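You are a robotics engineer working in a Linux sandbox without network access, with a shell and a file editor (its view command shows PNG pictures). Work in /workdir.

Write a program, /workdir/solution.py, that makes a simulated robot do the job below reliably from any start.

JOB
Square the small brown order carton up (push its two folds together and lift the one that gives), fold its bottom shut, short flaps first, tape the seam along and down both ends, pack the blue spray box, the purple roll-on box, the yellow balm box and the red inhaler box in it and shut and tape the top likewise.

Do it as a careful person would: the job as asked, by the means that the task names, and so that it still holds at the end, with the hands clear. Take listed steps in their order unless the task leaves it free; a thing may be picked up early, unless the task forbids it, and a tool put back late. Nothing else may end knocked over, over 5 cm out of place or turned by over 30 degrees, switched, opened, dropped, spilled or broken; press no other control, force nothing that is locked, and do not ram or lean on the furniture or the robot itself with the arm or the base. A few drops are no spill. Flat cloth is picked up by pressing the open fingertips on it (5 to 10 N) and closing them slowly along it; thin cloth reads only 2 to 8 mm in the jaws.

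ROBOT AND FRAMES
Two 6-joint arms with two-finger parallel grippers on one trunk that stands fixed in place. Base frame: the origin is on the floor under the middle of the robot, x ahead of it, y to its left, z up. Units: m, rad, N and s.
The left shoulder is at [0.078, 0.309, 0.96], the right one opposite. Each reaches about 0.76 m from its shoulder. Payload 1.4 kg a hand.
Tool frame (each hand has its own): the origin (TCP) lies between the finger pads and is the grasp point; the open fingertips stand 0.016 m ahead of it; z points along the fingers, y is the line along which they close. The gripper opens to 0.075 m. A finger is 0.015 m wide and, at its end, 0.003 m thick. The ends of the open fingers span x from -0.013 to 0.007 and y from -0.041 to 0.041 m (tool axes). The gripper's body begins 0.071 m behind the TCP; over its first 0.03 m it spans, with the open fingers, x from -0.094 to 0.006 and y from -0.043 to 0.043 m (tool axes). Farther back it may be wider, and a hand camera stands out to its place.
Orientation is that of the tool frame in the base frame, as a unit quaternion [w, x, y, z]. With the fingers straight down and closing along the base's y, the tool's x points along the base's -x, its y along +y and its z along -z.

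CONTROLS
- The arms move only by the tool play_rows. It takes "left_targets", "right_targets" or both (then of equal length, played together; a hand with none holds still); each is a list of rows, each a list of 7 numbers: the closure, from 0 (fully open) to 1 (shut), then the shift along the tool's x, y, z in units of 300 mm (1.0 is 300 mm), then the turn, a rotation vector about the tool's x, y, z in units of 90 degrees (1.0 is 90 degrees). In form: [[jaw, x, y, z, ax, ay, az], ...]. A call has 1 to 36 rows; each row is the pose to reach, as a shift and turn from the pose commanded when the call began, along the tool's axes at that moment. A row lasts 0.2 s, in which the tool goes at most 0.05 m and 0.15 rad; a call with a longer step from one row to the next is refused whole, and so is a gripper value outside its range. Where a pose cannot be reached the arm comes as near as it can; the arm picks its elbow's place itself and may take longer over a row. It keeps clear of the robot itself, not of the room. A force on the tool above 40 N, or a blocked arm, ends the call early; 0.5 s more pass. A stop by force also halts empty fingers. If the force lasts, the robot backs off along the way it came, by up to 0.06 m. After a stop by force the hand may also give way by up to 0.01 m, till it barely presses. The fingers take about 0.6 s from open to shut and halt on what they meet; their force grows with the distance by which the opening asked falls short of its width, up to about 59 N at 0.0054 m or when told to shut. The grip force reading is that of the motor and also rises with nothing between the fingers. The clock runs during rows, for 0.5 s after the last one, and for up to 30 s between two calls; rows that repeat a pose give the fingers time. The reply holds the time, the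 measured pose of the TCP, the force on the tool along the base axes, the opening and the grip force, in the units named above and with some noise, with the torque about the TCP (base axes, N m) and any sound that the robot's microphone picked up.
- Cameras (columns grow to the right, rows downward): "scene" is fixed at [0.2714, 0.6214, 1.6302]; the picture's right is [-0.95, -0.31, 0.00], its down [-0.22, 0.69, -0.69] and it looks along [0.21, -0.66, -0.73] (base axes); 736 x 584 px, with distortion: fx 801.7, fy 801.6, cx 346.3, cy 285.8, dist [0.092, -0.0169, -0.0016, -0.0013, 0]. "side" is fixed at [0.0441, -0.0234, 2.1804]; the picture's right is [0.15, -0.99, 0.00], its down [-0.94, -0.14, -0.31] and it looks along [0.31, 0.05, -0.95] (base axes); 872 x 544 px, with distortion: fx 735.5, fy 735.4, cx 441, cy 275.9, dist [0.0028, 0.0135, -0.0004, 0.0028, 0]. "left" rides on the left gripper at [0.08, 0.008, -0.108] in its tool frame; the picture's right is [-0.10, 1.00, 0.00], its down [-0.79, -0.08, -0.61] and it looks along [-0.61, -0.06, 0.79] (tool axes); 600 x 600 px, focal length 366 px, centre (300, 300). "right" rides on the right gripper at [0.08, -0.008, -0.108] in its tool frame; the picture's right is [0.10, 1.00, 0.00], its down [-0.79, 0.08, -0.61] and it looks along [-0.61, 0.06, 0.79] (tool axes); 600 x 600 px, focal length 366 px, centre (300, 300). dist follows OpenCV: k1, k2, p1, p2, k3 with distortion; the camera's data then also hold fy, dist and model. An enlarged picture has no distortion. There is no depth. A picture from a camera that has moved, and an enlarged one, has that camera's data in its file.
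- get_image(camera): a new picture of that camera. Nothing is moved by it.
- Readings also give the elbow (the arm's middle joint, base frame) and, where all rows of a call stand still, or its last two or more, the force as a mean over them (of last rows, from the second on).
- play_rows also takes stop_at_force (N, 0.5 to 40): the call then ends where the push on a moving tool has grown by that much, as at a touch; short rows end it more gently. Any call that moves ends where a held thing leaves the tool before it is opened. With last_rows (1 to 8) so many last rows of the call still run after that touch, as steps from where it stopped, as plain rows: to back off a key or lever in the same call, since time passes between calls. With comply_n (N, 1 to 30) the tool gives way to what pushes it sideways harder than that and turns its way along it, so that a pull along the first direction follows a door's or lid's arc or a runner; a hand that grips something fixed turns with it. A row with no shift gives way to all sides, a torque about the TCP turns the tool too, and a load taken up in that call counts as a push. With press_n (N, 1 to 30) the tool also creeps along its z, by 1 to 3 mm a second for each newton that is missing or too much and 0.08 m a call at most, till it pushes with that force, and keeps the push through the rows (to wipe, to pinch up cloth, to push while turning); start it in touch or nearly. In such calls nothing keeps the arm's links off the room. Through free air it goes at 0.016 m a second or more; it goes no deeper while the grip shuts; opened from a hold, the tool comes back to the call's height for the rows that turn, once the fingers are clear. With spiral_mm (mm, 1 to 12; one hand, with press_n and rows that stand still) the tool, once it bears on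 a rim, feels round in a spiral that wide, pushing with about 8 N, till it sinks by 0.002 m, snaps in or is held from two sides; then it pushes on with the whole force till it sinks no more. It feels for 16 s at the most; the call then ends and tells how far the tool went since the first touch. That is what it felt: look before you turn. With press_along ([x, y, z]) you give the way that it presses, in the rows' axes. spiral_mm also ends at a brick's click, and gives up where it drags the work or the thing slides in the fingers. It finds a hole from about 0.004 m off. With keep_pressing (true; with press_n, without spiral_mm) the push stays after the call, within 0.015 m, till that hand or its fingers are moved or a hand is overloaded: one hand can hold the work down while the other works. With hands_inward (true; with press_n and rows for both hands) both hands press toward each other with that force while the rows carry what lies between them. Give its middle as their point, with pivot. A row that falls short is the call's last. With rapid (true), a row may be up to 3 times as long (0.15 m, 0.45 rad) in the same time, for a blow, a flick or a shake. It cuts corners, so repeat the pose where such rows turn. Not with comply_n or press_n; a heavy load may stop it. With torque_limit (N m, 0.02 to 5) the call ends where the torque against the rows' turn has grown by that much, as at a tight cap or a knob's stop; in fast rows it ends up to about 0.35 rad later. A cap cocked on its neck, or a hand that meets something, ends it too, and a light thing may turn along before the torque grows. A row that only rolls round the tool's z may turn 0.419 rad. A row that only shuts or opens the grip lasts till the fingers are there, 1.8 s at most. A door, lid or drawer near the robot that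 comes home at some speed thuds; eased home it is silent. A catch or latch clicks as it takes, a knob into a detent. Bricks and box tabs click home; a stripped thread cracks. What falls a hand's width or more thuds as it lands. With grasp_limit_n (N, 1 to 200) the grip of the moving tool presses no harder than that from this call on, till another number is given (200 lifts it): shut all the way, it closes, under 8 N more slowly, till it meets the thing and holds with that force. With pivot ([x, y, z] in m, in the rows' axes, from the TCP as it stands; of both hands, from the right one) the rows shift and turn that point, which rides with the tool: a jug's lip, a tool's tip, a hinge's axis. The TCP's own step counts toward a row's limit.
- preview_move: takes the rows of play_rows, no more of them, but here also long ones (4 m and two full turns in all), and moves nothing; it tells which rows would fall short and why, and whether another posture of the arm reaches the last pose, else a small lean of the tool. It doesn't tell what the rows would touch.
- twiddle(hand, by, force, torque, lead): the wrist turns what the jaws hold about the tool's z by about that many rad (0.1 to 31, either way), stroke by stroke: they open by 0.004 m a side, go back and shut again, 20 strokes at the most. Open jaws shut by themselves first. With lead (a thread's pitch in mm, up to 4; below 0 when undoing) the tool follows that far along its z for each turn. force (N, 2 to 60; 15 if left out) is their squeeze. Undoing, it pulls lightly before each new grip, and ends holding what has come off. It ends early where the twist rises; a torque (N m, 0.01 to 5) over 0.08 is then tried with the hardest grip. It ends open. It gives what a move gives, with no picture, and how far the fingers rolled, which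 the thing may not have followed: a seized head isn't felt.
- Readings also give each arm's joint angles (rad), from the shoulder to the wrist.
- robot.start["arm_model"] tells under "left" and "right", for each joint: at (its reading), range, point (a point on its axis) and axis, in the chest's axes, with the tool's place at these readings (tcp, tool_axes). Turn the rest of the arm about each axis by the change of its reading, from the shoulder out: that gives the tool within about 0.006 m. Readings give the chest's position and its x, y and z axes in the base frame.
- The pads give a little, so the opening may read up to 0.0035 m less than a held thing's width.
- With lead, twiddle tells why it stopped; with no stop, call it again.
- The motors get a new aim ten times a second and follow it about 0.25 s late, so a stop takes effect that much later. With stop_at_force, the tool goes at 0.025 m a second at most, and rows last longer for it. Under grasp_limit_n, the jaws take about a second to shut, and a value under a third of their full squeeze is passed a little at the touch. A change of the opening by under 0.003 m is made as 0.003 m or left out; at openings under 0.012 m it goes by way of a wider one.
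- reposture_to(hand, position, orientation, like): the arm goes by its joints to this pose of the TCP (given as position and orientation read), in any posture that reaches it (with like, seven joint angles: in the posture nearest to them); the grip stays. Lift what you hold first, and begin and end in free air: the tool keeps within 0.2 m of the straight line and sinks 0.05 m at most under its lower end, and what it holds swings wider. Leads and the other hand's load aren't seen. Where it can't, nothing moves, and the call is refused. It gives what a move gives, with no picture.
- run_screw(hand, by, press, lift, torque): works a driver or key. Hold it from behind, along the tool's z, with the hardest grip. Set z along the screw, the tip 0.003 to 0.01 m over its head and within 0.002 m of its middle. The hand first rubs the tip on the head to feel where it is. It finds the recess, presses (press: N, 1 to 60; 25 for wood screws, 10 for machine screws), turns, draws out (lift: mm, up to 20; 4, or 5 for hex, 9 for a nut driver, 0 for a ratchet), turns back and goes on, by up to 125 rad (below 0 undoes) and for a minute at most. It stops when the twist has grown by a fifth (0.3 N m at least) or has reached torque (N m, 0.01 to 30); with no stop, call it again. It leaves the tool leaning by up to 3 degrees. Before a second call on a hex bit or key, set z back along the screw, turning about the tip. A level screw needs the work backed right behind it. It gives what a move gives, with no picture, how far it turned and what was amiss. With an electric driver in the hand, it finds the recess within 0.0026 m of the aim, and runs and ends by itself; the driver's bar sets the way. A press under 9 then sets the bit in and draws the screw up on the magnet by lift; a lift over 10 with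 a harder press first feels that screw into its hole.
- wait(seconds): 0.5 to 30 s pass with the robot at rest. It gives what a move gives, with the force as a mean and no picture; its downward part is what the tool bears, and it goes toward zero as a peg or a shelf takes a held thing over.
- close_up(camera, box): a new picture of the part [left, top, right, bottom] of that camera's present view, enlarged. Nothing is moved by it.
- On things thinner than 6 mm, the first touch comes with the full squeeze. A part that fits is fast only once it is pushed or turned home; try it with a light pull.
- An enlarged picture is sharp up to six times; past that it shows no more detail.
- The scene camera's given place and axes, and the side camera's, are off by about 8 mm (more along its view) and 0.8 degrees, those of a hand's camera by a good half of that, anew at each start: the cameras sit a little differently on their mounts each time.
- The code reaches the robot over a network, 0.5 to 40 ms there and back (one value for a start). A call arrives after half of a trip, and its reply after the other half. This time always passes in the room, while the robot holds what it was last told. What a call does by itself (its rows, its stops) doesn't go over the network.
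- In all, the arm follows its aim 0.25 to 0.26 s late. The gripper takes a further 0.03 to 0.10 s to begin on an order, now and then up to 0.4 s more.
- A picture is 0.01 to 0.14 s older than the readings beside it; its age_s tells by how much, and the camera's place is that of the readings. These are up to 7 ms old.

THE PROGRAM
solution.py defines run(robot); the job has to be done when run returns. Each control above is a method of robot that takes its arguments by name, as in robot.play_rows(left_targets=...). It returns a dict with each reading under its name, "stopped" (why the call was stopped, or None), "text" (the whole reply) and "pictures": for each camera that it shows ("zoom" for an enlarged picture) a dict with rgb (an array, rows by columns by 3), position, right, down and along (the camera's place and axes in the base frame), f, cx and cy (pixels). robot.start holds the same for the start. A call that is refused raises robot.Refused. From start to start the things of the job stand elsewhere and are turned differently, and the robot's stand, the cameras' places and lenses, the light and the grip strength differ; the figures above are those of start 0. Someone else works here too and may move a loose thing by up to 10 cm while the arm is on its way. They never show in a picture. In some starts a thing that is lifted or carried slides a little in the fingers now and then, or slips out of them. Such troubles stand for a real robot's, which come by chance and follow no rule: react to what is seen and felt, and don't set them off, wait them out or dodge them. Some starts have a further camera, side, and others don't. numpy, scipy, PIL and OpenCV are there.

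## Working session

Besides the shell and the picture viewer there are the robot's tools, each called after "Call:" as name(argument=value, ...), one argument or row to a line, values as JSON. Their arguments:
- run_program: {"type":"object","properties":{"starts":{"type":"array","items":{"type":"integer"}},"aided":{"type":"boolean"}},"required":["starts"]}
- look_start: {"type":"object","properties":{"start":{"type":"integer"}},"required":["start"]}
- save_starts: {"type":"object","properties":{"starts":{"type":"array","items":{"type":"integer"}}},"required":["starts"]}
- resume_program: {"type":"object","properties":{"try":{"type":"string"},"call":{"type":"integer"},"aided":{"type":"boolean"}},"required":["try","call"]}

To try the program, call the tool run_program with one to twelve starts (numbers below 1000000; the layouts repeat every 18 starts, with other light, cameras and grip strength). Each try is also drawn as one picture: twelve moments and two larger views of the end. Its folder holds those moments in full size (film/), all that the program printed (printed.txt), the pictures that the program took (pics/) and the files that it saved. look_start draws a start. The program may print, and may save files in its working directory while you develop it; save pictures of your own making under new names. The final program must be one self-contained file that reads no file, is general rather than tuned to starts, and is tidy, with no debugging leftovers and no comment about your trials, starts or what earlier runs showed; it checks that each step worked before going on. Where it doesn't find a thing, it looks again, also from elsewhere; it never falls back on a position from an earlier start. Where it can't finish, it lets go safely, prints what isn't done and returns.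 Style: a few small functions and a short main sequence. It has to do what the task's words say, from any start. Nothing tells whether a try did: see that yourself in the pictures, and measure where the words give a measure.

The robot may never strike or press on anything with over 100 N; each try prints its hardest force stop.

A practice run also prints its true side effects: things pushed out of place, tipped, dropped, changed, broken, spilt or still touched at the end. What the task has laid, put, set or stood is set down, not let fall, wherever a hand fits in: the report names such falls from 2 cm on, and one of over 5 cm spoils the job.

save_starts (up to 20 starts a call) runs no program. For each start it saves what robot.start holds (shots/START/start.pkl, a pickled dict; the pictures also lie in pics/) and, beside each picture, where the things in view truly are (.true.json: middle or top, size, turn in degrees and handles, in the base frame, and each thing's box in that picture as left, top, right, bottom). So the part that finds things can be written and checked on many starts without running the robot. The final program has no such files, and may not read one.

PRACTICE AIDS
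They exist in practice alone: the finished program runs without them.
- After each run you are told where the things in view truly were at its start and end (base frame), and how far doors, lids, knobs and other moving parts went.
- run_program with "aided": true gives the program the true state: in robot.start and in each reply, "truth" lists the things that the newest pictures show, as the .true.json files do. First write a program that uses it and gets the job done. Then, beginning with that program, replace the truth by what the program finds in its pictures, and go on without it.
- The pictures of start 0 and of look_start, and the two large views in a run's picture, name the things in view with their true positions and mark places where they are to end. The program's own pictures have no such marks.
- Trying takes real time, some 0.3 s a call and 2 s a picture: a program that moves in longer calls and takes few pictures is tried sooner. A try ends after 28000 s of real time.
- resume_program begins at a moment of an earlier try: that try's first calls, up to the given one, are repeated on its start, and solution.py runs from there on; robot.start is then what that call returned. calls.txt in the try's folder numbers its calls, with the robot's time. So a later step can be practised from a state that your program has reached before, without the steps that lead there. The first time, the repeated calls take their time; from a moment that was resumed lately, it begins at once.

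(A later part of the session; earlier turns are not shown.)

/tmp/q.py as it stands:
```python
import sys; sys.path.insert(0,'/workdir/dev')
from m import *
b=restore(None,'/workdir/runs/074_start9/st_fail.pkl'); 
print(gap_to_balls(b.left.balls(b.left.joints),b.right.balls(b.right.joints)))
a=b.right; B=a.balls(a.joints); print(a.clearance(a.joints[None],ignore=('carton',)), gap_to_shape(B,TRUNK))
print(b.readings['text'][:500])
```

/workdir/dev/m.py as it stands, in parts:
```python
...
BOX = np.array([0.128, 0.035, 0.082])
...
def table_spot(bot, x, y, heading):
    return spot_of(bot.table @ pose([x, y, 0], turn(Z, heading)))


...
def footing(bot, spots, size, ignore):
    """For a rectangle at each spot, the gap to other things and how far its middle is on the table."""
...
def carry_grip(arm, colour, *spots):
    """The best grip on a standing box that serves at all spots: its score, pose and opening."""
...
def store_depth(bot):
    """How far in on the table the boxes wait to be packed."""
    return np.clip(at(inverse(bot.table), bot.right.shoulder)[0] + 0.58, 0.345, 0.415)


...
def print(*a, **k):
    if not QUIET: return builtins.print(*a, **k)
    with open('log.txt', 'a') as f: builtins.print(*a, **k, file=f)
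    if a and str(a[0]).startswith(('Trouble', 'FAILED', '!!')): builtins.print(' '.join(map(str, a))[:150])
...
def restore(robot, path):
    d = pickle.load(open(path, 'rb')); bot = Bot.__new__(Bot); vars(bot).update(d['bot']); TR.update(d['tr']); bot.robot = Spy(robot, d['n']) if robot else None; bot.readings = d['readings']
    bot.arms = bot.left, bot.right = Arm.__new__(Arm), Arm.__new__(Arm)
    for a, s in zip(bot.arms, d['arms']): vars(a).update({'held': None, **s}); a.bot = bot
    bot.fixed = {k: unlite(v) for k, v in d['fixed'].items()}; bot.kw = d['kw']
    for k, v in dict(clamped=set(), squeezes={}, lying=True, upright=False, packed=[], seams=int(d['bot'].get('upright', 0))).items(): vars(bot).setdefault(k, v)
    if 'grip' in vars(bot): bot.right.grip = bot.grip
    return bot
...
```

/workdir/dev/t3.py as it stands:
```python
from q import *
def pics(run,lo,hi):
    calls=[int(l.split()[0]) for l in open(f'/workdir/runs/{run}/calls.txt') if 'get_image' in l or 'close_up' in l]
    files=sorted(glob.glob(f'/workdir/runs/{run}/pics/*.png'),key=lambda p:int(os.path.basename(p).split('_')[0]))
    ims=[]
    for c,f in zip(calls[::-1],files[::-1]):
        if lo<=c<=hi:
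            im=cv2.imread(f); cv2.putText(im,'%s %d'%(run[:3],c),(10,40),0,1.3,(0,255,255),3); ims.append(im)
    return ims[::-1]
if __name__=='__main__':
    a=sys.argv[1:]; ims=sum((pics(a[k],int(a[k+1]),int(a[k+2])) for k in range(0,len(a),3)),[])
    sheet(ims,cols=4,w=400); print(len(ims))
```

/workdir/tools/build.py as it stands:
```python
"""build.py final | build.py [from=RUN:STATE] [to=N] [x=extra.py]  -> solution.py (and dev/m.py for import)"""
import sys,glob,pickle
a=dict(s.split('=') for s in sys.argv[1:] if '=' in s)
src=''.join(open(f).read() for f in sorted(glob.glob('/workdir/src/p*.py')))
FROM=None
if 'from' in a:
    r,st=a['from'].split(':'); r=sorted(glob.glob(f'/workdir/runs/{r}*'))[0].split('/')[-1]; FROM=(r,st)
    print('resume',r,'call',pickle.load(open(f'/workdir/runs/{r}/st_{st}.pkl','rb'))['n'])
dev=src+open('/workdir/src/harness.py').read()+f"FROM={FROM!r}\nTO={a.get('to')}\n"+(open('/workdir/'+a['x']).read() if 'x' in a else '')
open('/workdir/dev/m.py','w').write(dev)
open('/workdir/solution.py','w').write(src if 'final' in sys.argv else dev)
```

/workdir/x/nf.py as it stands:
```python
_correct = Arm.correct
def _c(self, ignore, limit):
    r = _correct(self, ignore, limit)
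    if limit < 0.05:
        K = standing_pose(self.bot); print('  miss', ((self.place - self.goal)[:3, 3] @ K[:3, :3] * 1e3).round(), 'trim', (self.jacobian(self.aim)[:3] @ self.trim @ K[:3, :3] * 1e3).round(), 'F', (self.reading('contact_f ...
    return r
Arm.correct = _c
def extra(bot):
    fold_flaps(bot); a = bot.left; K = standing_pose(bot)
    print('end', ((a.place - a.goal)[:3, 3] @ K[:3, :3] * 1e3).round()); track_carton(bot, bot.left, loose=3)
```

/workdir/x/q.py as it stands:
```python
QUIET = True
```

Call:
resume_program(
  try="159_start2011",
  call=525,
)

```text
start 2011: the program ran to its end; ended at 972 s after 70 calls; force stops 0; side effects: order carton back bottom is still touched; order carton front bottom is still touched; picture: runs/160_start2011/film.png
truly, at the start (base frame, m): small brown order carton middle [0.476, -0.276, 0.742], turned -102.0 degrees; blue spray box middle [0.47, 0.125, 0.781], turned -7.0 degrees; small brown order carton inside top [0.43, -0.266, 0.818], turned -102.0 degrees; purple roll-on box middle [0.536, 0.041, 0.757], turned 177.0 degrees; yellow balm box middle [0.475, -0.021, 0.781], turned 0.0 degrees; red inhaler box middle [0.509, -0.097, 0.757], turned -5.0 degrees; small brown order carton left bottom flap middle [0.395, -0.234, 0.748], turned to 0.0 degrees (shut 90.0, open 0.0); small brown order carton front bottom flap middle [0.386, -0.257, 0.742], turned to 0.0 degrees (shut 90.0, open 0.0); small brown order carton left wall middle [0.481, -0.251, 0.748], turned to 2.0 degrees (shut 90.0, open 0.0); small brown order carton back bottom flap middle [0.356, -0.404, 0.751], turned to 0.0 degrees (shut 90.0, open 0.0); small brown order carton right bottom flap middle [0.355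, -0.429, 0.744], turned to -0.0 degrees (shut 90.0, open 0.0); small brown order carton back wall middle [0.445, -0.423, 0.751], turned to 178.0 degrees (shut 90.0, open 0.0); small brown order carton right wall middle [0.44, -0.447, 0.744], turned to 2.0 degrees (shut 90.0, open 0.0); small brown order carton left top flap middle [0.566, -0.269, 0.748], turned to 0.0 degrees (shut 90.0, open 0.0); small brown order carton front top flap middle [0.565, -0.294, 0.742], turned to 0.0 degrees (shut 90.0, open 0.0); small brown order carton back top flap middle [0.535, -0.441, 0.751], turned to 0.0 degrees (shut 90.0, open 0.0)
truly, at the end (base frame, m): small brown order carton middle [0.374, -0.221, 0.869], turned -47.0 degrees; blue spray box middle [0.67, -0.409, 0.781], turned 1.0 degrees; small brown order carton inside top [0.431, -0.169, 0.916], turned -47.0 degrees; purple roll-on box middle [0.671, -0.553, 0.781], turned -179.0 degrees; yellow balm box middle [0.671, -0.48, 0.781], turned 1.0 degrees; red inhaler box middle [0.668, -0.339, 0.781], turned -179.0 degrees; small brown order carton left bottom flap middle [0.388, -0.122, 0.918], turned to 90.0 degrees (shut 90.0, open 0.0); small brown order carton left wall middle [0.362, -0.094, 0.869], turned to 89.7 degrees (shut 90.0, open 0.0); small brown order carton right bottom flap middle [0.474, -0.216, 0.918], turned to 90.0 degrees (shut 90.0, open 0.0); small brown order carton front bottom flap middle [0.403, -0.195, 0.922], turned to 90.3 degrees (shut 90.0, open 0.0); small brown order carton back bottom flap middle [0.46, -0.143, 0.922], turned to 90.3 degrees (shut 90.0, open 0.0); small brown order carton back wall middle [0.488, -0.117, 0.869], turned to 90.3 degrees (shut 90.0, open 0.0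); small brown order carton right wall middle [0.5, -0.244, 0.869], turned to 89.7 degrees (shut 90.0, open 0.0); small brown order carton left top flap middle [0.362, -0.094, 0.781], turned to 0.0 degrees (shut 90.0, open 0.0); small brown order carton front top flap middle [0.374, -0.221, 0.778], turned to -1.3 degrees (shut 90.0, open 0.0); small brown order carton back top flap middle [0.487, -0.118, 0.778], turned to 2.7 degrees (shut 90.0, open 0.0)
truly, parts that move: small brown order carton left bottom flap turns from 90 (shut) to 0 (open) degrees: 0 at the start, 0 to 109.6 on the way, 90 at the end; small brown order carton front bottom flap turns from 90 (shut) to 0 (open) degrees: 0 at the start, -0.6 to 90.3 on the way, 90.3 at the end; small brown order carton left wall turns from 90 (shut) to 0 (open) degrees: 2 at the start, 2 to 135 on the way, 89.7 at the end; small brown order carton back bottom flap turns from 90 (shut) to 0 (open) degrees: 0 at the start, -2 to 90.3 on the way, 90.3 at the end; small brown order carton right bottom flap turns from 90 (shut) to 0 (open) degrees: -0 at the start, -0.1 to 97.6 on the way, 90 at the end; small brown order carton back wall turns from 90 (shut) to 0 (open) degrees: 178 at the start, 45 to 178 on the way, 90.3 at the end; small brown order carton right wall turns from 90 (shut) to 0 (open) degrees: 2 at the start, 2 to 135 on the way, 89.7 at the end; small brown order carton left top flap turns from 90 (shut) to 0 (open) degrees: 0 at the start, 0 to 0 on the way, 0 at the end
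  531 carton [  0.435  -0.173 131.989] fold 90 [-2. -0.  0. -0.] False  None  q 0.79 [52, 89, 116, 269]
  551 carton [  0.435  -0.173 131.818] fold 90 [-1. 96. -0. 95.] False  None  q 0.89 [102, 112, 182]
  570 carton [  0.435  -0.17  132.124] fold 89 [91. 96. -0. 94.] False  None  q 0.92 [90, 110, 172]
  miss [ 5.  0. -6.] trim [ 0. -4. -7.] F [ 7.  1. -1.]
  miss [ 0. -0. -4.] trim [-1. -2. -2.] F [7. 1. 2.]
  miss [ 0. -0. -8.] trim [-1. -2. -2.] F [5. 1. 3.]
  miss [1. 1. 1.] trim [-1. -2. -2.] F [7. 1. 8.]
== state c592 call 592 t=972
end [2. 2. 0.]
  595 carton [  0.436  -0.169 132.124] fold 90 [91. 96. 91. 94.] False  None  q 0.86 [126, 122, 102]
```

```bash
cd /workdir; (cat x/q.py; sed '/^def extra/,$d' x/nf.py) > x/q2.py; python3 tools/build.py x=x/q2.py
```

```text
(no output)
```

Call:
run_program(
  starts=[2012,2013,2014,2015,2016,2017],
)

```text
start 2012: the program ran to its end; ended at 1752 s after 1127 calls; force stops 0; side effects: none; picture: runs/161_start2012/film.png
truly, at the start (base frame, m): small brown order carton middle [0.452, -0.16, 0.742], turned -78.0 degrees; blue spray box middle [0.51, 0.282, 0.757], turned -6.0 degrees; small brown order carton inside top [0.406, -0.17, 0.818], turned -78.0 degrees; purple roll-on box middle [0.473, 0.191, 0.781], turned 0.0 degrees; yellow balm box middle [0.436, 0.109, 0.781], turned 1.0 degrees; red inhaler box middle [0.375, 0.018, 0.757], turned 11.0 degrees; small brown order carton left bottom flap middle [0.362, -0.154, 0.748], turned to 0.0 degrees (shut 90.0, open 0.0); small brown order carton front bottom flap middle [0.363, -0.179, 0.742], turned to 0.0 degrees (shut 90.0, open 0.0); small brown order carton left wall middle [0.447, -0.135, 0.748], turned to 2.0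 degrees (shut 90.0, open 0.0); small brown order carton back bottom flap middle [0.395, -0.326, 0.751], turned to 0.0 degrees (shut 90.0, open 0.0); small brown order carton left top flap middle [0.533, -0.117, 0.748], turned to 0.0 degrees (shut 90.0, open 0.0); small brown order carton front top flap middle [0.542, -0.141, 0.742], turned to 0.0 degrees (shut 90.0, open 0.0); small brown order carton right bottom flap middle [0.404, -0.349, 0.744], turned to -0.0 degrees (shut 90.0, open 0.0); small brown order carton back wall middle [0.484, -0.306, 0.751], turned to 178.0 degrees (shut 90.0, open 0.0); small brown order carton right wall middle [0.489, -0.331, 0.744], turned to 2.0 degrees (shut 90.0, open 0.0); small brown order carton back top flap middle [0.573, -0.287, 0.751], turned to 0.0 degrees (shut 90.0, open 0.0)
truly, at the end (base frame, m): small brown order carton middle [0.47, -0.114, 0.795], turned -47.0 degrees; blue spray box middle [0.389, -0.141, 0.788], turned 42.0 degrees; purple roll-on box middle [0.469, -0.228, 0.788], turned 43.0 degrees; yellow balm box middle [0.44, -0.195, 0.788], turned 43.0 degrees; red inhaler box middle [0.365, -0.112, 0.788], turned 42.0 degrees
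truly, parts that move: small brown order carton left bottom flap turns from 90 (shut) to 0 (open) degrees: 0 at the start, 0 to 89.7 on the way, 89.7 at the end; small brown order carton front bottom flap turns from 90 (shut) to 0 (open) degrees: 0 at the start, 0 to 90 on the way, 90 at the end; small brown order carton left wall turns from 90 (shut) to 0 (open) degrees: 2 at the start, 2 to 89.4 on the way, 89.4 at the end; small brown order carton back bottom flap turns from 90 (shut) to 0 (open) degrees: 0 at the start, 0 to 90 on the way, 90 at the end; small brown order carton left top flap turns from 90 (shut) to 0 (open) degrees: 0 at the start, 0 to 100.3 on the way, 90 at the end; small brown order carton front top flap turns from 90 (shut) to 0 (open) degrees: 0 at the start, -1.2 to 90.3 on the way, 90.3 at the end; small brown order carton right bottom flap turns from 90 (shut) to 0 (open) degrees: -0 at the start, -0 to 89.7 on the way, 89.7 at the end; small brown order carton back wall turns from 90 (shut) to 0 (open) degrees: 178 at the start, 90.6 to 178 on the way, 90.6 at the end

start 2013: the program ran to its end; ended at 2417 s after 1760 calls; force stops 0; side effects: none; picture: runs/161_start2013/film.png
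truly, at the start (base frame, m): small brown order carton middle [0.499, -0.149, 0.742], turned -83.0 degrees; blue spray box middle [0.504, 0.266, 0.781], turned 4.0 degrees; small brown order carton inside top [0.452, -0.155, 0.818], turned -83.0 degrees; purple roll-on box middle [0.468, 0.199, 0.781], turned -11.0 degrees; yellow balm box middle [0.475, 0.129, 0.781], turned 0.0 degrees; red inhaler box middle [0.444, 0.056, 0.757], turned 171.0 degrees; small brown order carton left bottom flap middle [0.409, -0.135, 0.748], turned to 0.0 degrees (shut 90.0, open 0.0); small brown order carton front bottom flap middle [0.408, -0.161, 0.742], turned to 0.0 degrees (shut 90.0, open 0.0); small brown order carton left wall middle [0.496, -0.125, 0.748], turned to 2.0 degrees (shut 90.0, open 0.0); small brown order carton back bottom flap middle [0.427, -0.31, 0.751], turned to 0.0 degrees (shut 90.0, open 0.0); small brown order carton left top flap middle [0.582, -0.114, 0.748], turned to 0.0 degrees (shut 90.0, open 0.0); small brown order carton back wall middle [0.517, -0.298, 0.751], turned to 178.0 degrees (shut 90.0, open 0.0); small brown order carton front top flap middle [0.589, -0.138, 0.742], turned to 0.0 degrees (shut 90.0, open 0.0); small brown order carton back top flap middle [0.608, -0.287, 0.751], turned to 0.0 degrees (shut 90.0, open 0.0); brown gift tray middle [0.6, 0.5, 0.755], turned -90.0 degrees
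truly, at the end (base frame, m): small brown order carton middle [0.49, -0.114, 0.795], turned -46.0 degrees; blue spray box middle [0.384, -0.113, 0.788], turned 43.0 degrees; small brown order carton inside top [0.435, -0.167, 0.748], turned -46.0 degrees; purple roll-on box middle [0.461, -0.195, 0.788], turned 44.0 degrees; yellow balm box middle [0.491, -0.222, 0.788], turned 44.0 degrees; red inhaler box middle [0.411, -0.141, 0.788], turned -137.0 degrees
truly, parts that move: small brown order carton left bottom flap turns from 90 (shut) to 0 (open) degrees: 0 at the start, 0 to 89.7 on the way, 89.7 at the end; small brown order carton front bottom flap turns from 90 (shut) to 0 (open) degrees: 0 at the start, 0 to 90 on the way, 90 at the end; small brown order carton left wall turns from 90 (shut) to 0 (open) degrees: 2 at the start, 2 to 90.2 on the way, 90.1 at the end; small brown order carton back bottom flap turns from 90 (shut) to 0 (open) degrees: 0 at the start, 0 to 90 on the way, 90 at the end; small brown order carton left top flap turns from 90 (shut) to 0 (open) degrees: 0 at the start, 0 to 100.3 on the way, 89.9 at the end; small brown order carton back wall turns from 90 (shut) to 0 (open) degrees: 178 at the start, 89.8 to 178 on the way, 89.9 at the end; small brown order carton front top flap turns from 90 (shut) to 0 (open) degrees: 0 at the start, -0.7 to 90.3 on the way, 90.3 at the end; small brown order carton back top flap turns from 90 (shut) to 0 (open) degrees: 0 at the start, -16.7 to 90.3 on the way, 90.1 at the end
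!! call 783 store_boxes:1687
Trouble: the boxes could not be stood aside

start 2014: the program ran to its end; ended at 1677 s after 1047 calls; force stops 0; side effects: none; picture: runs/161_start2014/film.png
truly, at the start (base frame, m): small brown order carton middle [0.402, -0.193, 0.742], turned -59.0 degrees; blue spray box middle [0.403, 0.229, 0.757], turned 178.0 degrees; small brown order carton inside top [0.362, -0.217, 0.818], turned -59.0 degrees; purple roll-on box middle [0.448, 0.133, 0.781], turned 2.0 degrees; yellow balm box middle [0.383, 0.072, 0.781], turned 5.0 degrees; red inhaler box middle [0.389, -0.009, 0.781], turned -2.0 degrees; small brown order carton left bottom flap middle [0.314, -0.216, 0.748], turned to 0.0 degrees (shut 90.0, open 0.0); small brown order carton front bottom flap middle [0.324, -0.24, 0.742], turned to 0.0 degrees (shut 90.0, open 0.0); small brown order carton left wall middle [0.389, -0.172, 0.748], turned to 2.0 degrees (shut 90.0, open 0.0); small brown order carton left top flap middle [0.465, -0.127, 0.748], turned to 0.0 degrees (shut 90.0, open 0.0); small brown order carton front top flap middle [0.481, -0.147, 0.742], turned to 0.0 degrees (shut 90.0, open 0.0); brown gift tray middle [0.55, 0.45, 0.755], turned -90.0 degrees; small brown order carton back bottom flap middle [0.4, -0.369, 0.751], turned to 0.0 degrees (shut 90.0, open 0.0); small brown order carton back wall middle [0.479, -0.322, 0.751], turned to 178.0 degrees (shut 90.0, open 0.0); small brown order carton right bottom flap middle [0.416, -0.388, 0.744], turned to -0.0 degrees (shut 90.0, open 0.0); small brown order carton right wall middle [0.491, -0.344, 0.744], turned to 2.0 degrees (shut 90.0, open 0.0)
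truly, at the end (base frame, m): small brown order carton middle [0.477, -0.117, 0.795], turned -48.0 degrees; red tape gun middle [0.501, -0.572, 0.769], turned 10.0 degrees
truly, parts that move: small brown order carton left bottom flap turns from 90 (shut) to 0 (open) degrees: 0 at the start, 0 to 112.6 on the way, 89.7 at the end; small brown order carton front bottom flap turns from 90 (shut) to 0 (open) degrees: 0 at the start, 0 to 90.3 on the way, 90 at the end; small brown order carton left wall turns from 90 (shut) to 0 (open) degrees: 2 at the start, 2 to 135 on the way, 89.7 at the end; small brown order carton left top flap turns from 90 (shut) to 0 (open) degrees: 0 at the start, 0 to 100.3 on the way, 90 at the end; small brown order carton front top flap turns from 90 (shut) to 0 (open) degrees: 0 at the start, -2 to 90.3 on the way, 90.3 at the end; small brown order carton back bottom flap turns from 90 (shut) to 0 (open) degrees: 0 at the start, -1.9 to 90.3 on the way, 90 at the end; small brown order carton back wall turns from 90 (shut) to 0 (open) degrees: 178 at the start, 45 to 178 on the way, 90.3 at the end; small brown order carton right bottom flap turns from 90 (shut) to 0 (open) degrees: -0 at the start, -0 to 99.4 on the way, 89.7 at the end

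start 2015: the program ran to its end; ended at 2052 s after 1273 calls; force stops 0; side effects: none; picture: runs/161_start2015/film.png
truly, at the start (base frame, m): blue spray box middle [0.423, 0.226, 0.757], turned 174.0 degrees; small brown order carton inside top [0.413, -0.165, 0.818], turned -90.0 degrees; purple roll-on box middle [0.534, 0.061, 0.757], turned -93.0 degrees; yellow balm box middle [0.425, 0.079, 0.781], turned 0.0 degrees; red inhaler box middle [0.404, -0.004, 0.757], turned -1.0 degrees; small brown order carton left bottom flap middle [0.373, -0.14, 0.748], turned to 0.0 degrees (shut 90.0, open 0.0); small brown order carton front bottom flap middle [0.369, -0.165, 0.742], turned to 0.0 degrees (shut 90.0, open 0.0); small brown order carton back bottom flap middle [0.369, -0.315, 0.751], turned to 0.0 degrees (shut 90.0, open 0.0); small brown order carton left wall middle [0.46, -0.14, 0.748], turned to 2.0 degrees (shut 90.0, open 0.0); small brown order carton right bottom flap middle [0.373, -0.34, 0.744], turned to -0.0 degrees (shut 90.0, open 0.0); small brown order carton back wall middle [0.46, -0.315, 0.751], turned to 178.0 degrees (shut 90.0, open 0.0); small brown order carton right wall middle [0.46, -0.34, 0.744], turned to 2.0 degrees (shut 90.0, open 0.0); small brown order carton left top flap middle [0.547, -0.14, 0.748], turned to 0.0 degrees (shut 90.0, open 0.0); small brown order carton front top flap middle [0.551, -0.165, 0.742], turned to 0.0 degrees (shut 90.0, open 0.0); small brown order carton back top flap middle [0.551, -0.315, 0.751], turned to 0.0 degrees (shut 90.0, open 0.0); small brown order carton right top flap middle [0.548, -0.34, 0.744], turned to -0.0 degrees (shut 90.0, open 0.0)
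truly, at the end (base frame, m): small brown order carton middle [0.475, -0.113, 0.795], turned -48.0 degrees; blue spray box middle [0.446, -0.194, 0.788], turned -137.0 degrees; purple roll-on box middle [0.476, -0.226, 0.788], turned -136.0 degrees; yellow balm box middle [0.397, -0.141, 0.788], turned 41.0 degrees; red inhaler box middle [0.367, -0.11, 0.788], turned -136.0 degrees; red tape gun middle [0.497, -0.571, 0.769], turned 10.0 degrees
truly, parts that move: small brown order carton left bottom flap turns from 90 (shut) to 0 (open) degrees: 0 at the start, 0 to 89.7 on the way, 89.7 at the end; small brown order carton front bottom flap turns from 90 (shut) to 0 (open) degrees: 0 at the start, 0 to 90 on the way, 90 at the end; small brown order carton back bottom flap turns from 90 (shut) to 0 (open) degrees: 0 at the start, 0 to 90 on the way, 90 at the end; small brown order carton left wall turns from 90 (shut) to 0 (open) degrees: 2 at the start, 2 to 87.5 on the way, 87.4 at the end; small brown order carton right bottom flap turns from 90 (shut) to 0 (open) degrees: -0 at the start, -0 to 89.7 on the way, 89.7 at the end; small brown order carton back wall turns from 90 (shut) to 0 (open) degrees: 178 at the start, 92.5 to 178 on the way, 92.6 at the end; small brown order carton right wall turns from 90 (shut) to 0 (open) degrees: 2 at the start, 2 to 87.5 on the way, 87.4 at the end; small brown order carton left top flap turns from 90 (shut) to 0 (open) degrees: 0 at the start, 0 to 99 on the way, 90 at the end
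!! call 627 shut_and_tape:2451 check_tape:2893 check_tape:2441
Trouble: the tape does not lie all along the seam and down both ends

start 2016: the program ran to its end; ended at 1835 s after 1194 calls; force stops 0; side effects: none; picture: runs/161_start2016/film.png
truly, at the start (base frame, m): blue spray box middle [0.511, 0.222, 0.781], turned 3.0 degrees; small brown order carton inside top [0.464, -0.201, 0.818], turned -100.0 degrees; purple roll-on box middle [0.575, 0.15, 0.781], turned -5.0 degrees; yellow balm box middle [0.496, 0.081, 0.781], turned 6.0 degrees; red inhaler box middle [0.504, -0.012, 0.757], turned 0.0 degrees; small brown order carton left bottom flap middle [0.429, -0.169, 0.748], turned to 0.0 degrees (shut 90.0, open 0.0); small brown order carton front bottom flap middle [0.42, -0.193, 0.742], turned to 0.0 degrees (shut 90.0, open 0.0); small brown order carton back bottom flap middle [0.394, -0.341, 0.751], turned to 0.0 degrees (shut 90.0, open 0.0); small brown order carton left wall middle [0.515, -0.185, 0.748], turned to 2.0 degrees (shut 90.0, open 0.0); small brown order carton right bottom flap middle [0.393, -0.366, 0.744], turned to -0.0 degrees (shut 90.0, open 0.0); small brown order carton back wall middle [0.483, -0.357, 0.751], turned to 178.0 degrees (shut 90.0, open 0.0); small brown order carton right wall middle [0.479, -0.382, 0.744], turned to 2.0 degrees (shut 90.0, open 0.0); small brown order carton left top flap middle [0.601, -0.2, 0.748], turned to 0.0 degrees (shut 90.0, open 0.0); small brown order carton front top flap middle [0.6, -0.226, 0.742], turned to 0.0 degrees (shut 90.0, open 0.0); small brown order carton back top flap middle [0.573, -0.373, 0.751], turned to 0.0 degrees (shut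 90.0, open 0.0); small brown order carton right top flap middle [0.565, -0.397, 0.744], turned to -0.0 degrees (shut 90.0, open 0.0)
truly, at the end (base frame, m): small brown order carton middle [0.541, -0.109, 0.795], turned -46.0 degrees; blue spray box middle [0.512, -0.187, 0.788], turned 45.0 degrees; small brown order carton inside top [0.486, -0.163, 0.748], turned -46.0 degrees; purple roll-on box middle [0.438, -0.113, 0.788], turned 43.0 degrees; yellow balm box middle [0.54, -0.217, 0.788], turned 45.0 degrees; red inhaler box middle [0.462, -0.143, 0.788], turned 43.0 degrees
truly, parts that move: small brown order carton left bottom flap turns from 90 (shut) to 0 (open) degrees: 0 at the start, 0 to 100.3 on the way, 89.7 at the end; small brown order carton front bottom flap turns from 90 (shut) to 0 (open) degrees: 0 at the start, -1 to 90.3 on the way, 90 at the end; small brown order carton back bottom flap turns from 90 (shut) to 0 (open) degrees: 0 at the start, -1.6 to 90.3 on the way, 90 at the end; small brown order carton left wall turns from 90 (shut) to 0 (open) degrees: 2 at the start, 2 to 135 on the way, 89.1 at the end; small brown order carton right bottom flap turns from 90 (shut) to 0 (open) degrees: -0 at the start, -0 to 95.5 on the way, 89.7 at the end; small brown order carton back wall turns from 90 (shut) to 0 (open) degrees: 178 at the start, 45 to 178 on the way, 90.9 at the end; small brown order carton right wall turns from 90 (shut) to 0 (open) degrees: 2 at the start, 2 to 135 on the way, 89.1 at the end; small brown order carton left top flap turns from 90 (shut) to 0 (open) degrees: 0 at the start, 0 to 100.2 on the way, 90 at the end

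start 2017: the program ran to its end; ended at 1775 s after 1142 calls; force stops 0; side effects: none; picture: runs/161_start2017/film.png
truly, at the start (base frame, m): small brown order carton middle [0.517, -0.228, 0.742], turned -89.0 degrees; blue spray box middle [0.573, 0.119, 0.757], turned 171.0 degrees; small brown order carton inside top [0.47, -0.229, 0.818], turned -89.0 degrees; purple roll-on box middle [0.415, 0.093, 0.757], turned 15.0 degrees; yellow balm box middle [0.475, 0.029, 0.781], turned 0.0 degrees; red inhaler box middle [0.439, -0.051, 0.757], turned 4.0 degrees; small brown order carton left bottom flap middle [0.429, -0.204, 0.748], turned to 0.0 degrees (shut 90.0, open 0.0); small brown order carton front bottom flap middle [0.426, -0.23, 0.742], turned to 0.0 degrees (shut 90.0, open 0.0); small brown order carton left wall middle [0.517, -0.203, 0.748], turned to 2.0 degrees (shut 90.0, open 0.0); small brown order carton back bottom flap middle [0.429, -0.38, 0.751], turned to 0.0 degrees (shut 90.0, open 0.0); small brown order carton back wall middle [0.52, -0.378, 0.751], turned to 178.0 degrees (shut 90.0, open 0.0); brown gift tray middle [0.6, 0.4, 0.755], turned -90.0 degrees; small brown order carton left top flap middle [0.604, -0.201, 0.748], turned to 0.0 degrees (shut 90.0, open 0.0); small brown order carton front top flap middle [0.608, -0.226, 0.742], turned to 0.0 degrees (shut 90.0, open 0.0)
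truly, at the end (base frame, m): small brown order carton middle [0.487, -0.116, 0.795], turned -48.0 degrees; blue spray box middle [0.461, -0.194, 0.788], turned -137.0 degrees; small brown order carton inside top [0.43, -0.168, 0.748], turned -48.0 degrees; purple roll-on box middle [0.384, -0.115, 0.788], turned 42.0 degrees; yellow balm box middle [0.412, -0.143, 0.788], turned 42.0 degrees; red inhaler box middle [0.487, -0.224, 0.788], turned 44.0 degrees
truly, parts that move: small brown order carton left bottom flap turns from 90 (shut) to 0 (open) degrees: 0 at the start, 0 to 89.7 on the way, 89.7 at the end; small brown order carton front bottom flap turns from 90 (shut) to 0 (open) degrees: 0 at the start, 0 to 90 on the way, 90 at the end; small brown order carton left wall turns from 90 (shut) to 0 (open) degrees: 2 at the start, 2 to 87.6 on the way, 87.6 at the end; small brown order carton back bottom flap turns from 90 (shut) to 0 (open) degrees: 0 at the start, 0 to 90 on the way, 90 at the end; small brown order carton back wall turns from 90 (shut) to 0 (open) degrees: 178 at the start, 92.4 to 178 on the way, 92.4 at the end; small brown order carton left top flap turns from 90 (shut) to 0 (open) degrees: 0 at the start, 0 to 100.2 on the way, 90 at the end; small brown order carton front top flap turns from 90 (shut) to 0 (open) degrees: 0 at the start, -1.2 to 90.3 on the way, 90.3 at the end; small brown order carton right bottom flap turns from 90 (shut) to 0 (open) degrees: -0 at the start, -0 to 89.7 on the way, 89.7 at the end
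```

```bash
cd /workdir; for s in 2012 2013 2014 2015 2016 2017; do echo == $s; grep -hE "tape [0-9]|== 11" runs/161_start$s/log.txt | cut -c1-110; grep -h "miss" runs/161_start$s/log.txt | sed 's/ F .*//; s/\. / /g; s/\.\]/]/g; s/  */ /g' | tr -d '\n' | sed 's/ miss//g; s/ trim//g' | cut -c1-520; echo; done; sed -n '/== 3 /,/== 4 /p' runs/161_start2013/log.txt | cut -c1-120 | awk 'NR<14 || NR>30'
```

```text
== 2012
  621 tape 4 [31 30 30 31 31 32 32 22 20 31 29]
  1092 tape 4 [32 31 29 34 34 32 30 22 21 33 32]
== 11 put the tape gun back: call 1118 t=1740 real 22 cpu 2
 [4 3 3] [ 0 -2 -3] [-2 14 12] [ 3 -3 2] [-2 13 11] [ 6 -9 3] [ 0 2 -0] [ 6 -11 3] [ 2 2 -1] [ 6 -10 3] [1 2 5] [-0 0 -4] [-6 12 11] [ 4 -3 0] [-3 12 13] [ 7 -7 3] [4 2 2] [ 6 -9 3] [6 2 0] [ 5 -9 3]

== 2013
  1241 tape 4 [34 32 31 31 30 27 29 18 16 32 31]
  1728 tape 4 [30 28 29 30 29 30 31 17 16 30 30]
== 11 put the tape gun back: call 1752 t=2405 real 18 cpu 2
 [ 5 -0 -6] [ 2 -3 -3] [ 0 0 -3] [ 1 -1 1] [ 1 0 -8] [ 1 -1 1] [ 1 2 -2] [ 1 -2 1] [2 2 2] [ 2 -1 -1] [-4 13 11] [ 5 -4 3] [-3 12 12] [ 8 -9 6] [4 1 1] [ 7 -9 6] [ 7 -0 -1] [ 6 -9 6]

== 2014
  534 tape 4 [28 29 28 29 29 30 31 15 23 32 29]
  1015 tape 4 [28 29 28 28 29 28 27 25 25 30 29]
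== 11 put the tape gun back: call 1039 t=1665 real 22 cpu 3
 [ 5 1 -3] [ 1 -5 -9] [ 2 -0 -6] [-1 -3 -3] [ 2 1 -9] [-1 -5 -3] [2 2 1] [-1 -4 -3] [-2 -2 7] [-0 1 -0] [-7 10 15] [ 5 -2 2] [-6 10 16] [10 -5 4] [-4 13 26] [ 12 -10 5] [-2 12 25] [ 14 -13 5] [5 1 9] [ 13 -14 5]

== 2015
  627 tape 12 [ 0 30 31 31 31 31 30 13 20 32 30]
  768 tape 4 [28 25 22 22 26 27 28 21 21 31 30]
  1239 tape 4 [30 30 31 31 31 32 34 22 22 32 31]
== 11 put the tape gun back: call 1265 t=2040 real 19 cpu 2
 [-0 2 -0] [-2 -2 -5] [-7 14 10] [ 4 -5 -1] [-7 13 8] [ 10 -11 -1] [-5 12 19] [ 12 -16 -0] [-4 13 18] [ 12 -16 1] [-5 13 25] [ 11 -17 1] [ 6 3 10] [ 10 -17 -1] [ 12 -15 -20] [-7 -3 -0] [ 7 -18 -23] [-12 -4 -1] [ 1 -17 -17] [-13 -1 -4] [ -1 -14 -17] [-11 4 -6] [-7 -7 -9] [-6 5 -7] [ -7 -4 -10] [-0 7 -8] [-4 -4 -0] [ 3 8 -7] [-2 -2 7] [ 1 2 -3] [-2 2 2] [ 3 3 -4] [-7 15 9] [ 7 -2 -2] [-5 13 11] [11 -9 2] [-0 16 20] [ 11 -16 3] [ 6 4 12] [ 6 -17 4] [10 -6 2] [ 3 -14 2] [ 9 -6 1] [ -4 -10 1]

== 2016
  668 tape 4 [23 24 25 27 28 28 31 16 18 31 30]
  1159 tape 4 [28 28 29 29 30 31 31 17 19 32 30]
== 11 put the tape gun back: call 1185 t=1823 real 19 cpu 2
 [3 3 3] [ 0 -1 -3] [ 1 -1 -7] [ 1 -1 -3] [ 2 0 -10] [ 1 -2 -3] [ 2 4 -2] [ 1 -2 -3] [3 1 3] [-1 -2 -2] [-2 12 10] [ 2 -5 1] [-3 12 12] [ 4 -10 4] [ 1 13 22] [ 5 -17 5] [ 7 -2 9] [ -1 -16 7] [ 7 -2 -0] [ -3 -14 6] [ 6 -2 -0] [ -8 -12 5]

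== 2017
  646 tape 4 [32 31 31 33 32 32 32 19 19 29 29]
  1107 tape 4 [29 30 30 31 31 31 32 15 14 34 34]
== 11 put the tape gun back: call 1133 t=1763 real 20 cpu 3
 [ 2 -4 -3] [ 0 -1 -7] [ 2 -3 -3] [-3 -0 -1] [ 2 -2 -9] [-3 -1 -1] [ 2 -0 -2] [-3 -1 -1] [2 1 3] [-1 -2 -3] [-4 11 13] [ 4 -4 -1] [-3 12 11] [ 7 -8 0] [1 3 1] [ 7 -10 0] [ 3 3 -2] [ 7 -10 1]

== 3 slide the carton aside: call 80 t=167 real 19 cpu 2
  102 carry_box right yellow [ 0.664 -0.326  0.152]  19s
  126 carry_box left purple [0.405 0.157 0.603]  18s
  150 carry_box right purple [ 0.665 -0.187  0.407]  21s
  174 carry_box left blue [0.4   0.158 0.192]  17s
  196 carry_box left blue [0.43  0.159 0.428]  14s
  219 carry_box left blue [0.399 0.159 0.232]  15s
  242 carry_box left blue [0.431 0.159 0.48 ]  14s
  265 carry_box left blue [0.4   0.159 0.377]  14s
  290 carry_box left blue [0.43  0.159 0.208]  15s
  313 carry_box left blue [0.399 0.159 0.265]  15s
  336 carry_box left blue [0.431 0.159 0.108]  14s
  359 carry_box left blue [0.399 0.159 0.287]  15s
  783 carry_box left blue [0.401 0.158 0.441]  14s
!! call 783 store_boxes:1687
Trouble: the boxes could not be stood aside
  801 found carton [  0.429  -0.254 -89.755] lying fold 1 [0. 0. 0. 0.] T None yaw None tilt None 
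  834 carry_box right blue [ 0.663 -0.257  0.373]  18s
  855 slide_box left red [  0.365   0.029 -78.882] flat 16s
  879 tumble red [  0.434   0.041 101.616]  18s
  904 carry_box left red [  0.4    -0.019 180.047]  18s
  928 carry_box right red [  0.666  -0.399 179.65 ]  19s

== 4 stand the boxes aside: call 928 t=1143 real 580 cpu 46
```

```bash
cd /workdir; sed -n '/== 6 /,/== 7 /p' runs/161_start2015/log.txt | grep -v miss | cut -c1-150; cd dev; python3 t3.py 161_start2015 596 630
```

```text
== 6 stand it up: call 420 t=704 real 19 cpu 3
  426 carton [  0.418  -0.169 129.921] fold 88 [-2.  1.  0. -0.] False  None  q 0.73 [50, 94, 68, 244]
  446 carton [  0.418  -0.17  130.664] fold 88 [-1. 95.  0. 94.] False  None  q 0.79 [99, 77, 166]
  469 carton [  0.419  -0.168 130.935] fold 88 [90. 95.  0. 93.] False  None  q 0.81 [82, 79, 135]
== state c495 call 495 t=833
  538 carton [  0.422  -0.161 129.569] fold 88 [88. 95. 90. 93.] False  None  q 0.71 [102, 52, 120]
  542 gauge [2. 0. 1.] [-0.8  0.4  0.9] 
   NOTE 555 ['heard: snap, rip']
  582 carton [  0.416  -0.163 127.199] fold 88 [90. 95. 90. 93.] False  None  q 0.60 [49, 0, 68, 98]
== state c598 call 598 t=1004
   NOTE 599 ['heard: snap']
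  627 tape 12 [ 0 30 31 31 31 31 30 13 20 32 30]
!! call 627 shut_and_tape:2451 check_tape:2893 check_tape:2441
Trouble: the tape does not lie all along the seam and down both ends
  645 found carton [  0.421  -0.164 129.703]  fold 88 [90. 90. 90. 90.] T None yaw None tilt None 
  674 carton [  0.421  -0.165 129.783] fold 88 [90. 90. 90. 90.] False  None  q 0.87 [94, 100, 120]
== state c689 call 689 t=1152
  707 carton [  0.419  -0.165 129.884] fold 88 [90. 90. 90. 90.] False  None  q 0.81 [100, 77, 144]
  711 gauge [3. 0. 0.] [-1.   1.1  0.6] 
  738 carton [  0.419  -0.165 129.767] fold 88 [89. 90. 89. 90.] False  None  q 0.57 [28, 0, 79, 97]
== state c751 call 751 t=1268
   NOTE 752 ['heard: snap']
  768 tape 4 [28 25 22 22 26 27 28 21 21 31 30]
== 7 shut and tape its bottom: call 768 t=1298 real 426 cpu 48
15
```

View /workdir/v/a.png

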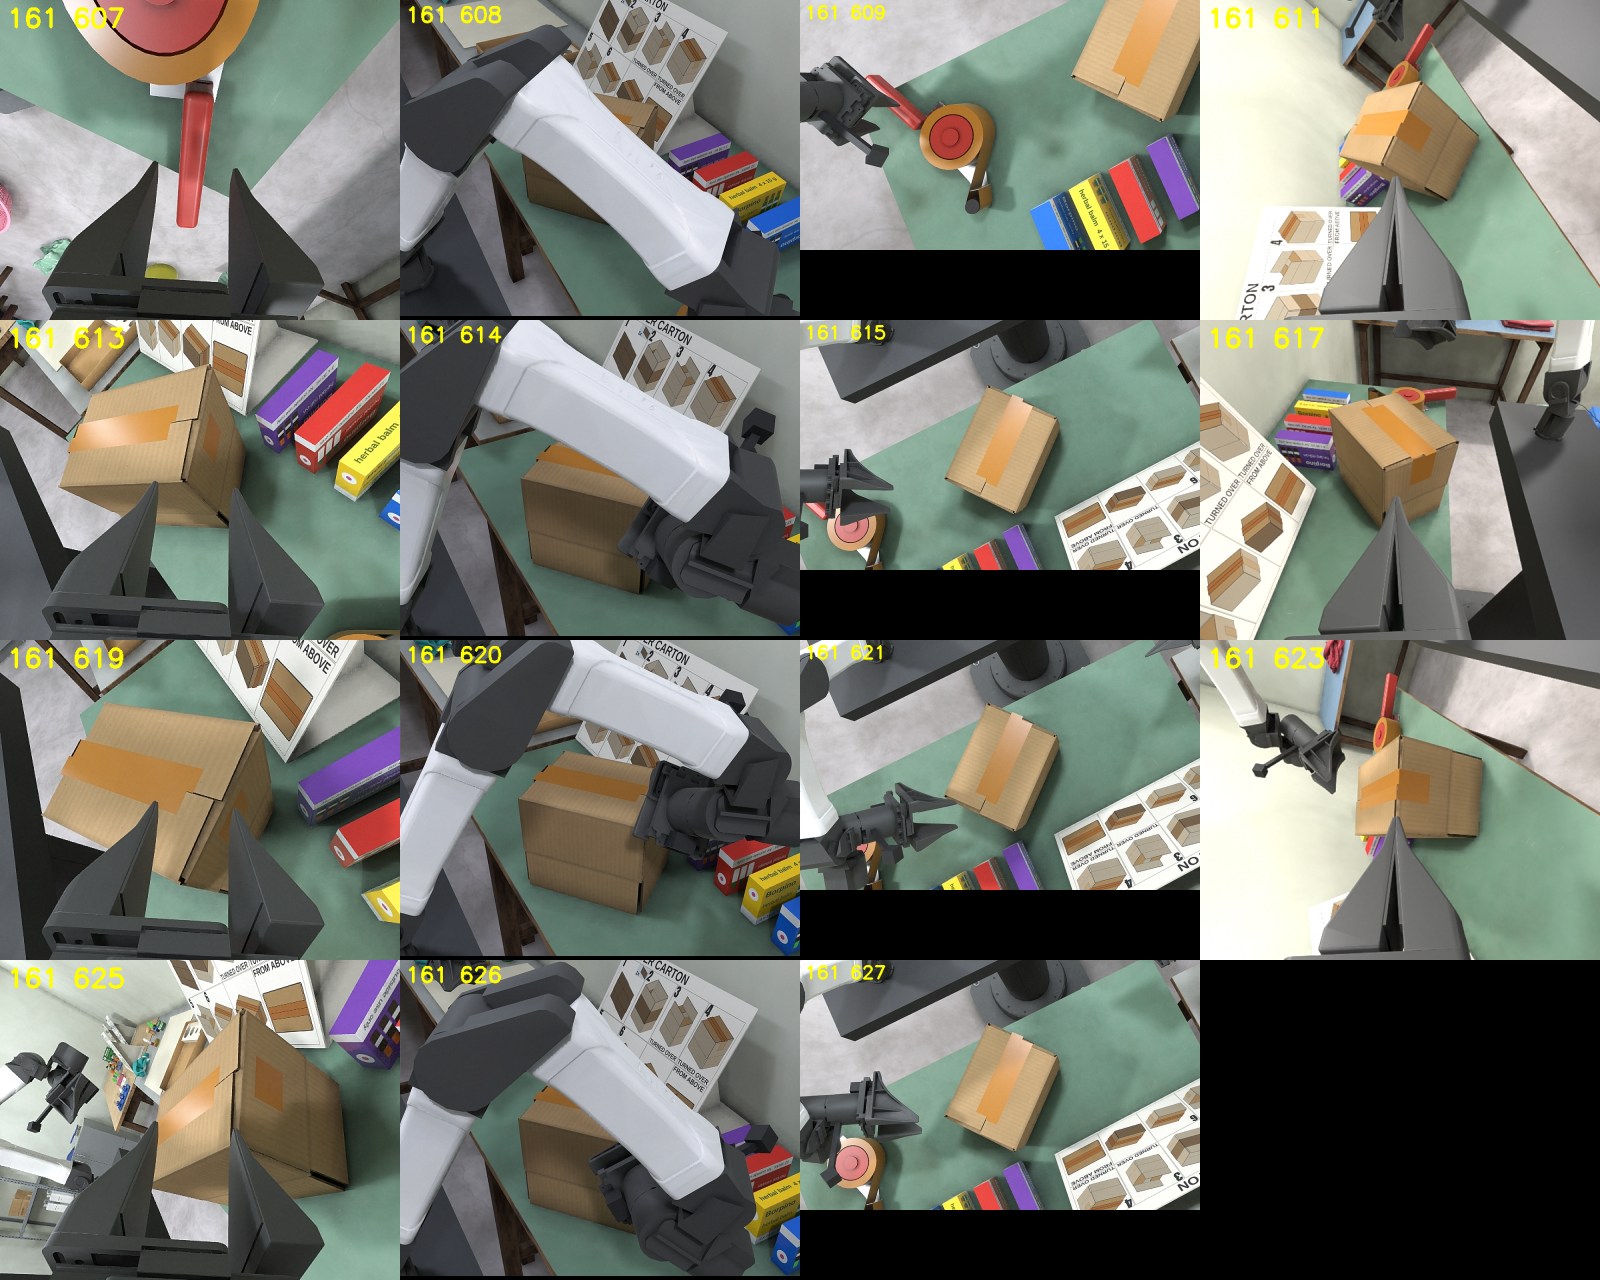

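```bash
cd /workdir; for s in 2014 2015; do grep -h "miss" runs/161_start$s/log.txt | sed 's/\. / /g; s/\.\]/]/g; s/  */ /g; s/ trim \[[^]]*\]//; s/ miss//' | tr -d '\n' | cut -c1-620; echo; echo; done; sed -n '543,562p' runs/161_start2015/calls.txt | awk '{printf "%s:%s ", $1, $2}'; cd dev; cat > t9.py <<'E'
from q import *
np.set_printoptions(precision=3,suppress=True,linewidth=200)
for name in ('c174','c196','c219','c783'):
    bot=restore(None,f'/workdir/runs/161_start2013/st_{name}.pkl')
    print(name,{k:v for k,v in bot.places.items()},'grip R',carry_grip(bot.right,'blue',bot.places['blue'])[0])
    slots=[table_spot(bot, store_depth(bot) + x, y, 0) for x in (0, 0.025) for y in np.arange(-0.24, 0.01, 0.071)]
    gap,inside=footing(bot,slots,BOX,('blue',)); print('  gaps',gap,inside); print('  then',np.array([carry_grip(bot.right,'blue',s)[0] for s in slots]))
E
python3 t9.py
```

```text
 [ 5 1 -3] F [ 7 -0 -0] [ 2 -0 -6] F [7 1 2] [ 2 1 -9] F [7 1 3] [2 2 1] F [6 1 8] [-2 -2 7] F [8 2 5] [-7 10 15] F [10 3 8] [-6 10 16] F [2 2 2] [-4 13 26] F [7 3 9] [-2 12 25] F [-2 5 7] [5 1 9] F [4 1 4]


 [-0 2 -0] F [7 1 2] [-7 14 10] F [7 4 5] [-7 13 8] F [6 3 3] [-5 12 19] F [7 4 6] [-4 13 18] F [-6 6 7] [-5 13 25] F [6 2 6] [ 6 3 10] F [-5 3 6] [ 12 -15 -20] F [ 8 -0 -3] [ 7 -18 -23] F [-7 2 2] [ 1 -17 -17] F [7 0 0] [ -1 -14 -17] F [ 8 -2 0] [-7 -7 -9] F [7 1 5] [ -7 -4 -10] F [ 6 -2 2] [-4 -4 -0] F [ 5 -1 8] [-2 -2 7] F [4 2 4] [-2 2 2] F [6 1 3] [-7 15 9] F [7 3 7] [-5 13 11] F [0 4 1] [-0 16 20] F [6 3 7] [ 6 4 12] F [-2 4 4] [10 -6 2] F [7 1 7] [ 9 -6 1] F [ 3 -0 11]


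543:899.2 544:901.4 545:902.7 546:905.9 547:907.8 548:910.4 549:911.7 550:913.1 551:915.8 552:917.2 553:918.5 554:919.9 555:921.6 556:924.8 557:926.1 558:927.5 559:928.8 560:931.8 561:933.1 562:934.5 c174 {'carton': array([  0.429,  -0.253, -89.889]), 'leaflet': array([ 0.741,  0.113, -0.152]), 'gun': array([ 0.546, -0.524, 10.521]), 'blue': array([0.4  , 0.158, 0.192]), 'purple': array([ 0.665, -0.187,  0.407]), 'yellow': array([ 0.664, -0.326,  0.152]), 'red': array([ 0.44 ,  0.056, -8.826])} grip R 0.008
  gaps [ 0.027 -0.005  0.033 -0.005  0.027 -0.005  0.033 -0.005] [0.175 0.175 0.175 0.175 0.15  0.15  0.15  0.15 ]
  then [0.008 0.006 0.006 0.008 0.008 0.005 0.006 0.008]
c196 {'carton': array([  0.429,  -0.253, -89.889]), 'leaflet': array([ 0.741,  0.113, -0.152]), 'gun': array([ 0.546, -0.524, 10.521]), 'blue': array([0.43 , 0.159, 0.428]), 'purple': array([ 0.665, -0.187,  0.407]), 'yellow': array([ 0.664, -0.326,  0.152]), 'red': array([ 0.44 ,  0.056, -8.826])} grip R 0.008
  gaps [ 0.027 -0.005  0.033 -0.005  0.027 -0.005  0.033 -0.005] [0.175 0.175 0.175 0.175 0.15  0.15  0.15  0.15 ]
  then [0.008 0.005 0.006 0.008 0.008 0.005 0.006 0.008]
c219 {'carton': array([  0.429,  -0.253, -89.889]), 'leaflet': array([ 0.741,  0.113, -0.152]), 'gun': array([ 0.546, -0.524, 10.521]), 'blue': array([0.399, 0.159, 0.232]), 'purple': array([ 0.665, -0.187,  0.407]), 'yellow': array([ 0.664, -0.326,  0.152]), 'red': array([ 0.44 ,  0.056, -8.826])} grip R 0.008
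  gaps [ 0.027 -0.005  0.033 -0.005  0.027 -0.005  0.033 -0.005] [0.175 0.175 0.175 0.175 0.15  0.15  0.15  0.15 ]
  then [0.008 0.005 0.006 0.008 0.008 0.005 0.006 0.008]
c783 {'carton': array([  0.429,  -0.253, -89.889]), 'leaflet': array([ 0.741,  0.113, -0.152]), 'gun': array([ 0.546, -0.524, 10.521]), 'blue': array([0.401, 0.158, 0.441]), 'purple': array([ 0.665, -0.187,  0.407]), 'yellow': array([ 0.664, -0.326,  0.152]), 'red': array([ 0.44 ,  0.056, -8.826])} grip R 0.008
  gaps [ 0.027 -0.005  0.033 -0.005  0.027 -0.005  0.033 -0.005] [0.175 0.175 0.175 0.175 0.15  0.15  0.15  0.15 ]
  then [0.008 0.005 0.006 0.008 0.008 0.005 0.006 0.008]
```

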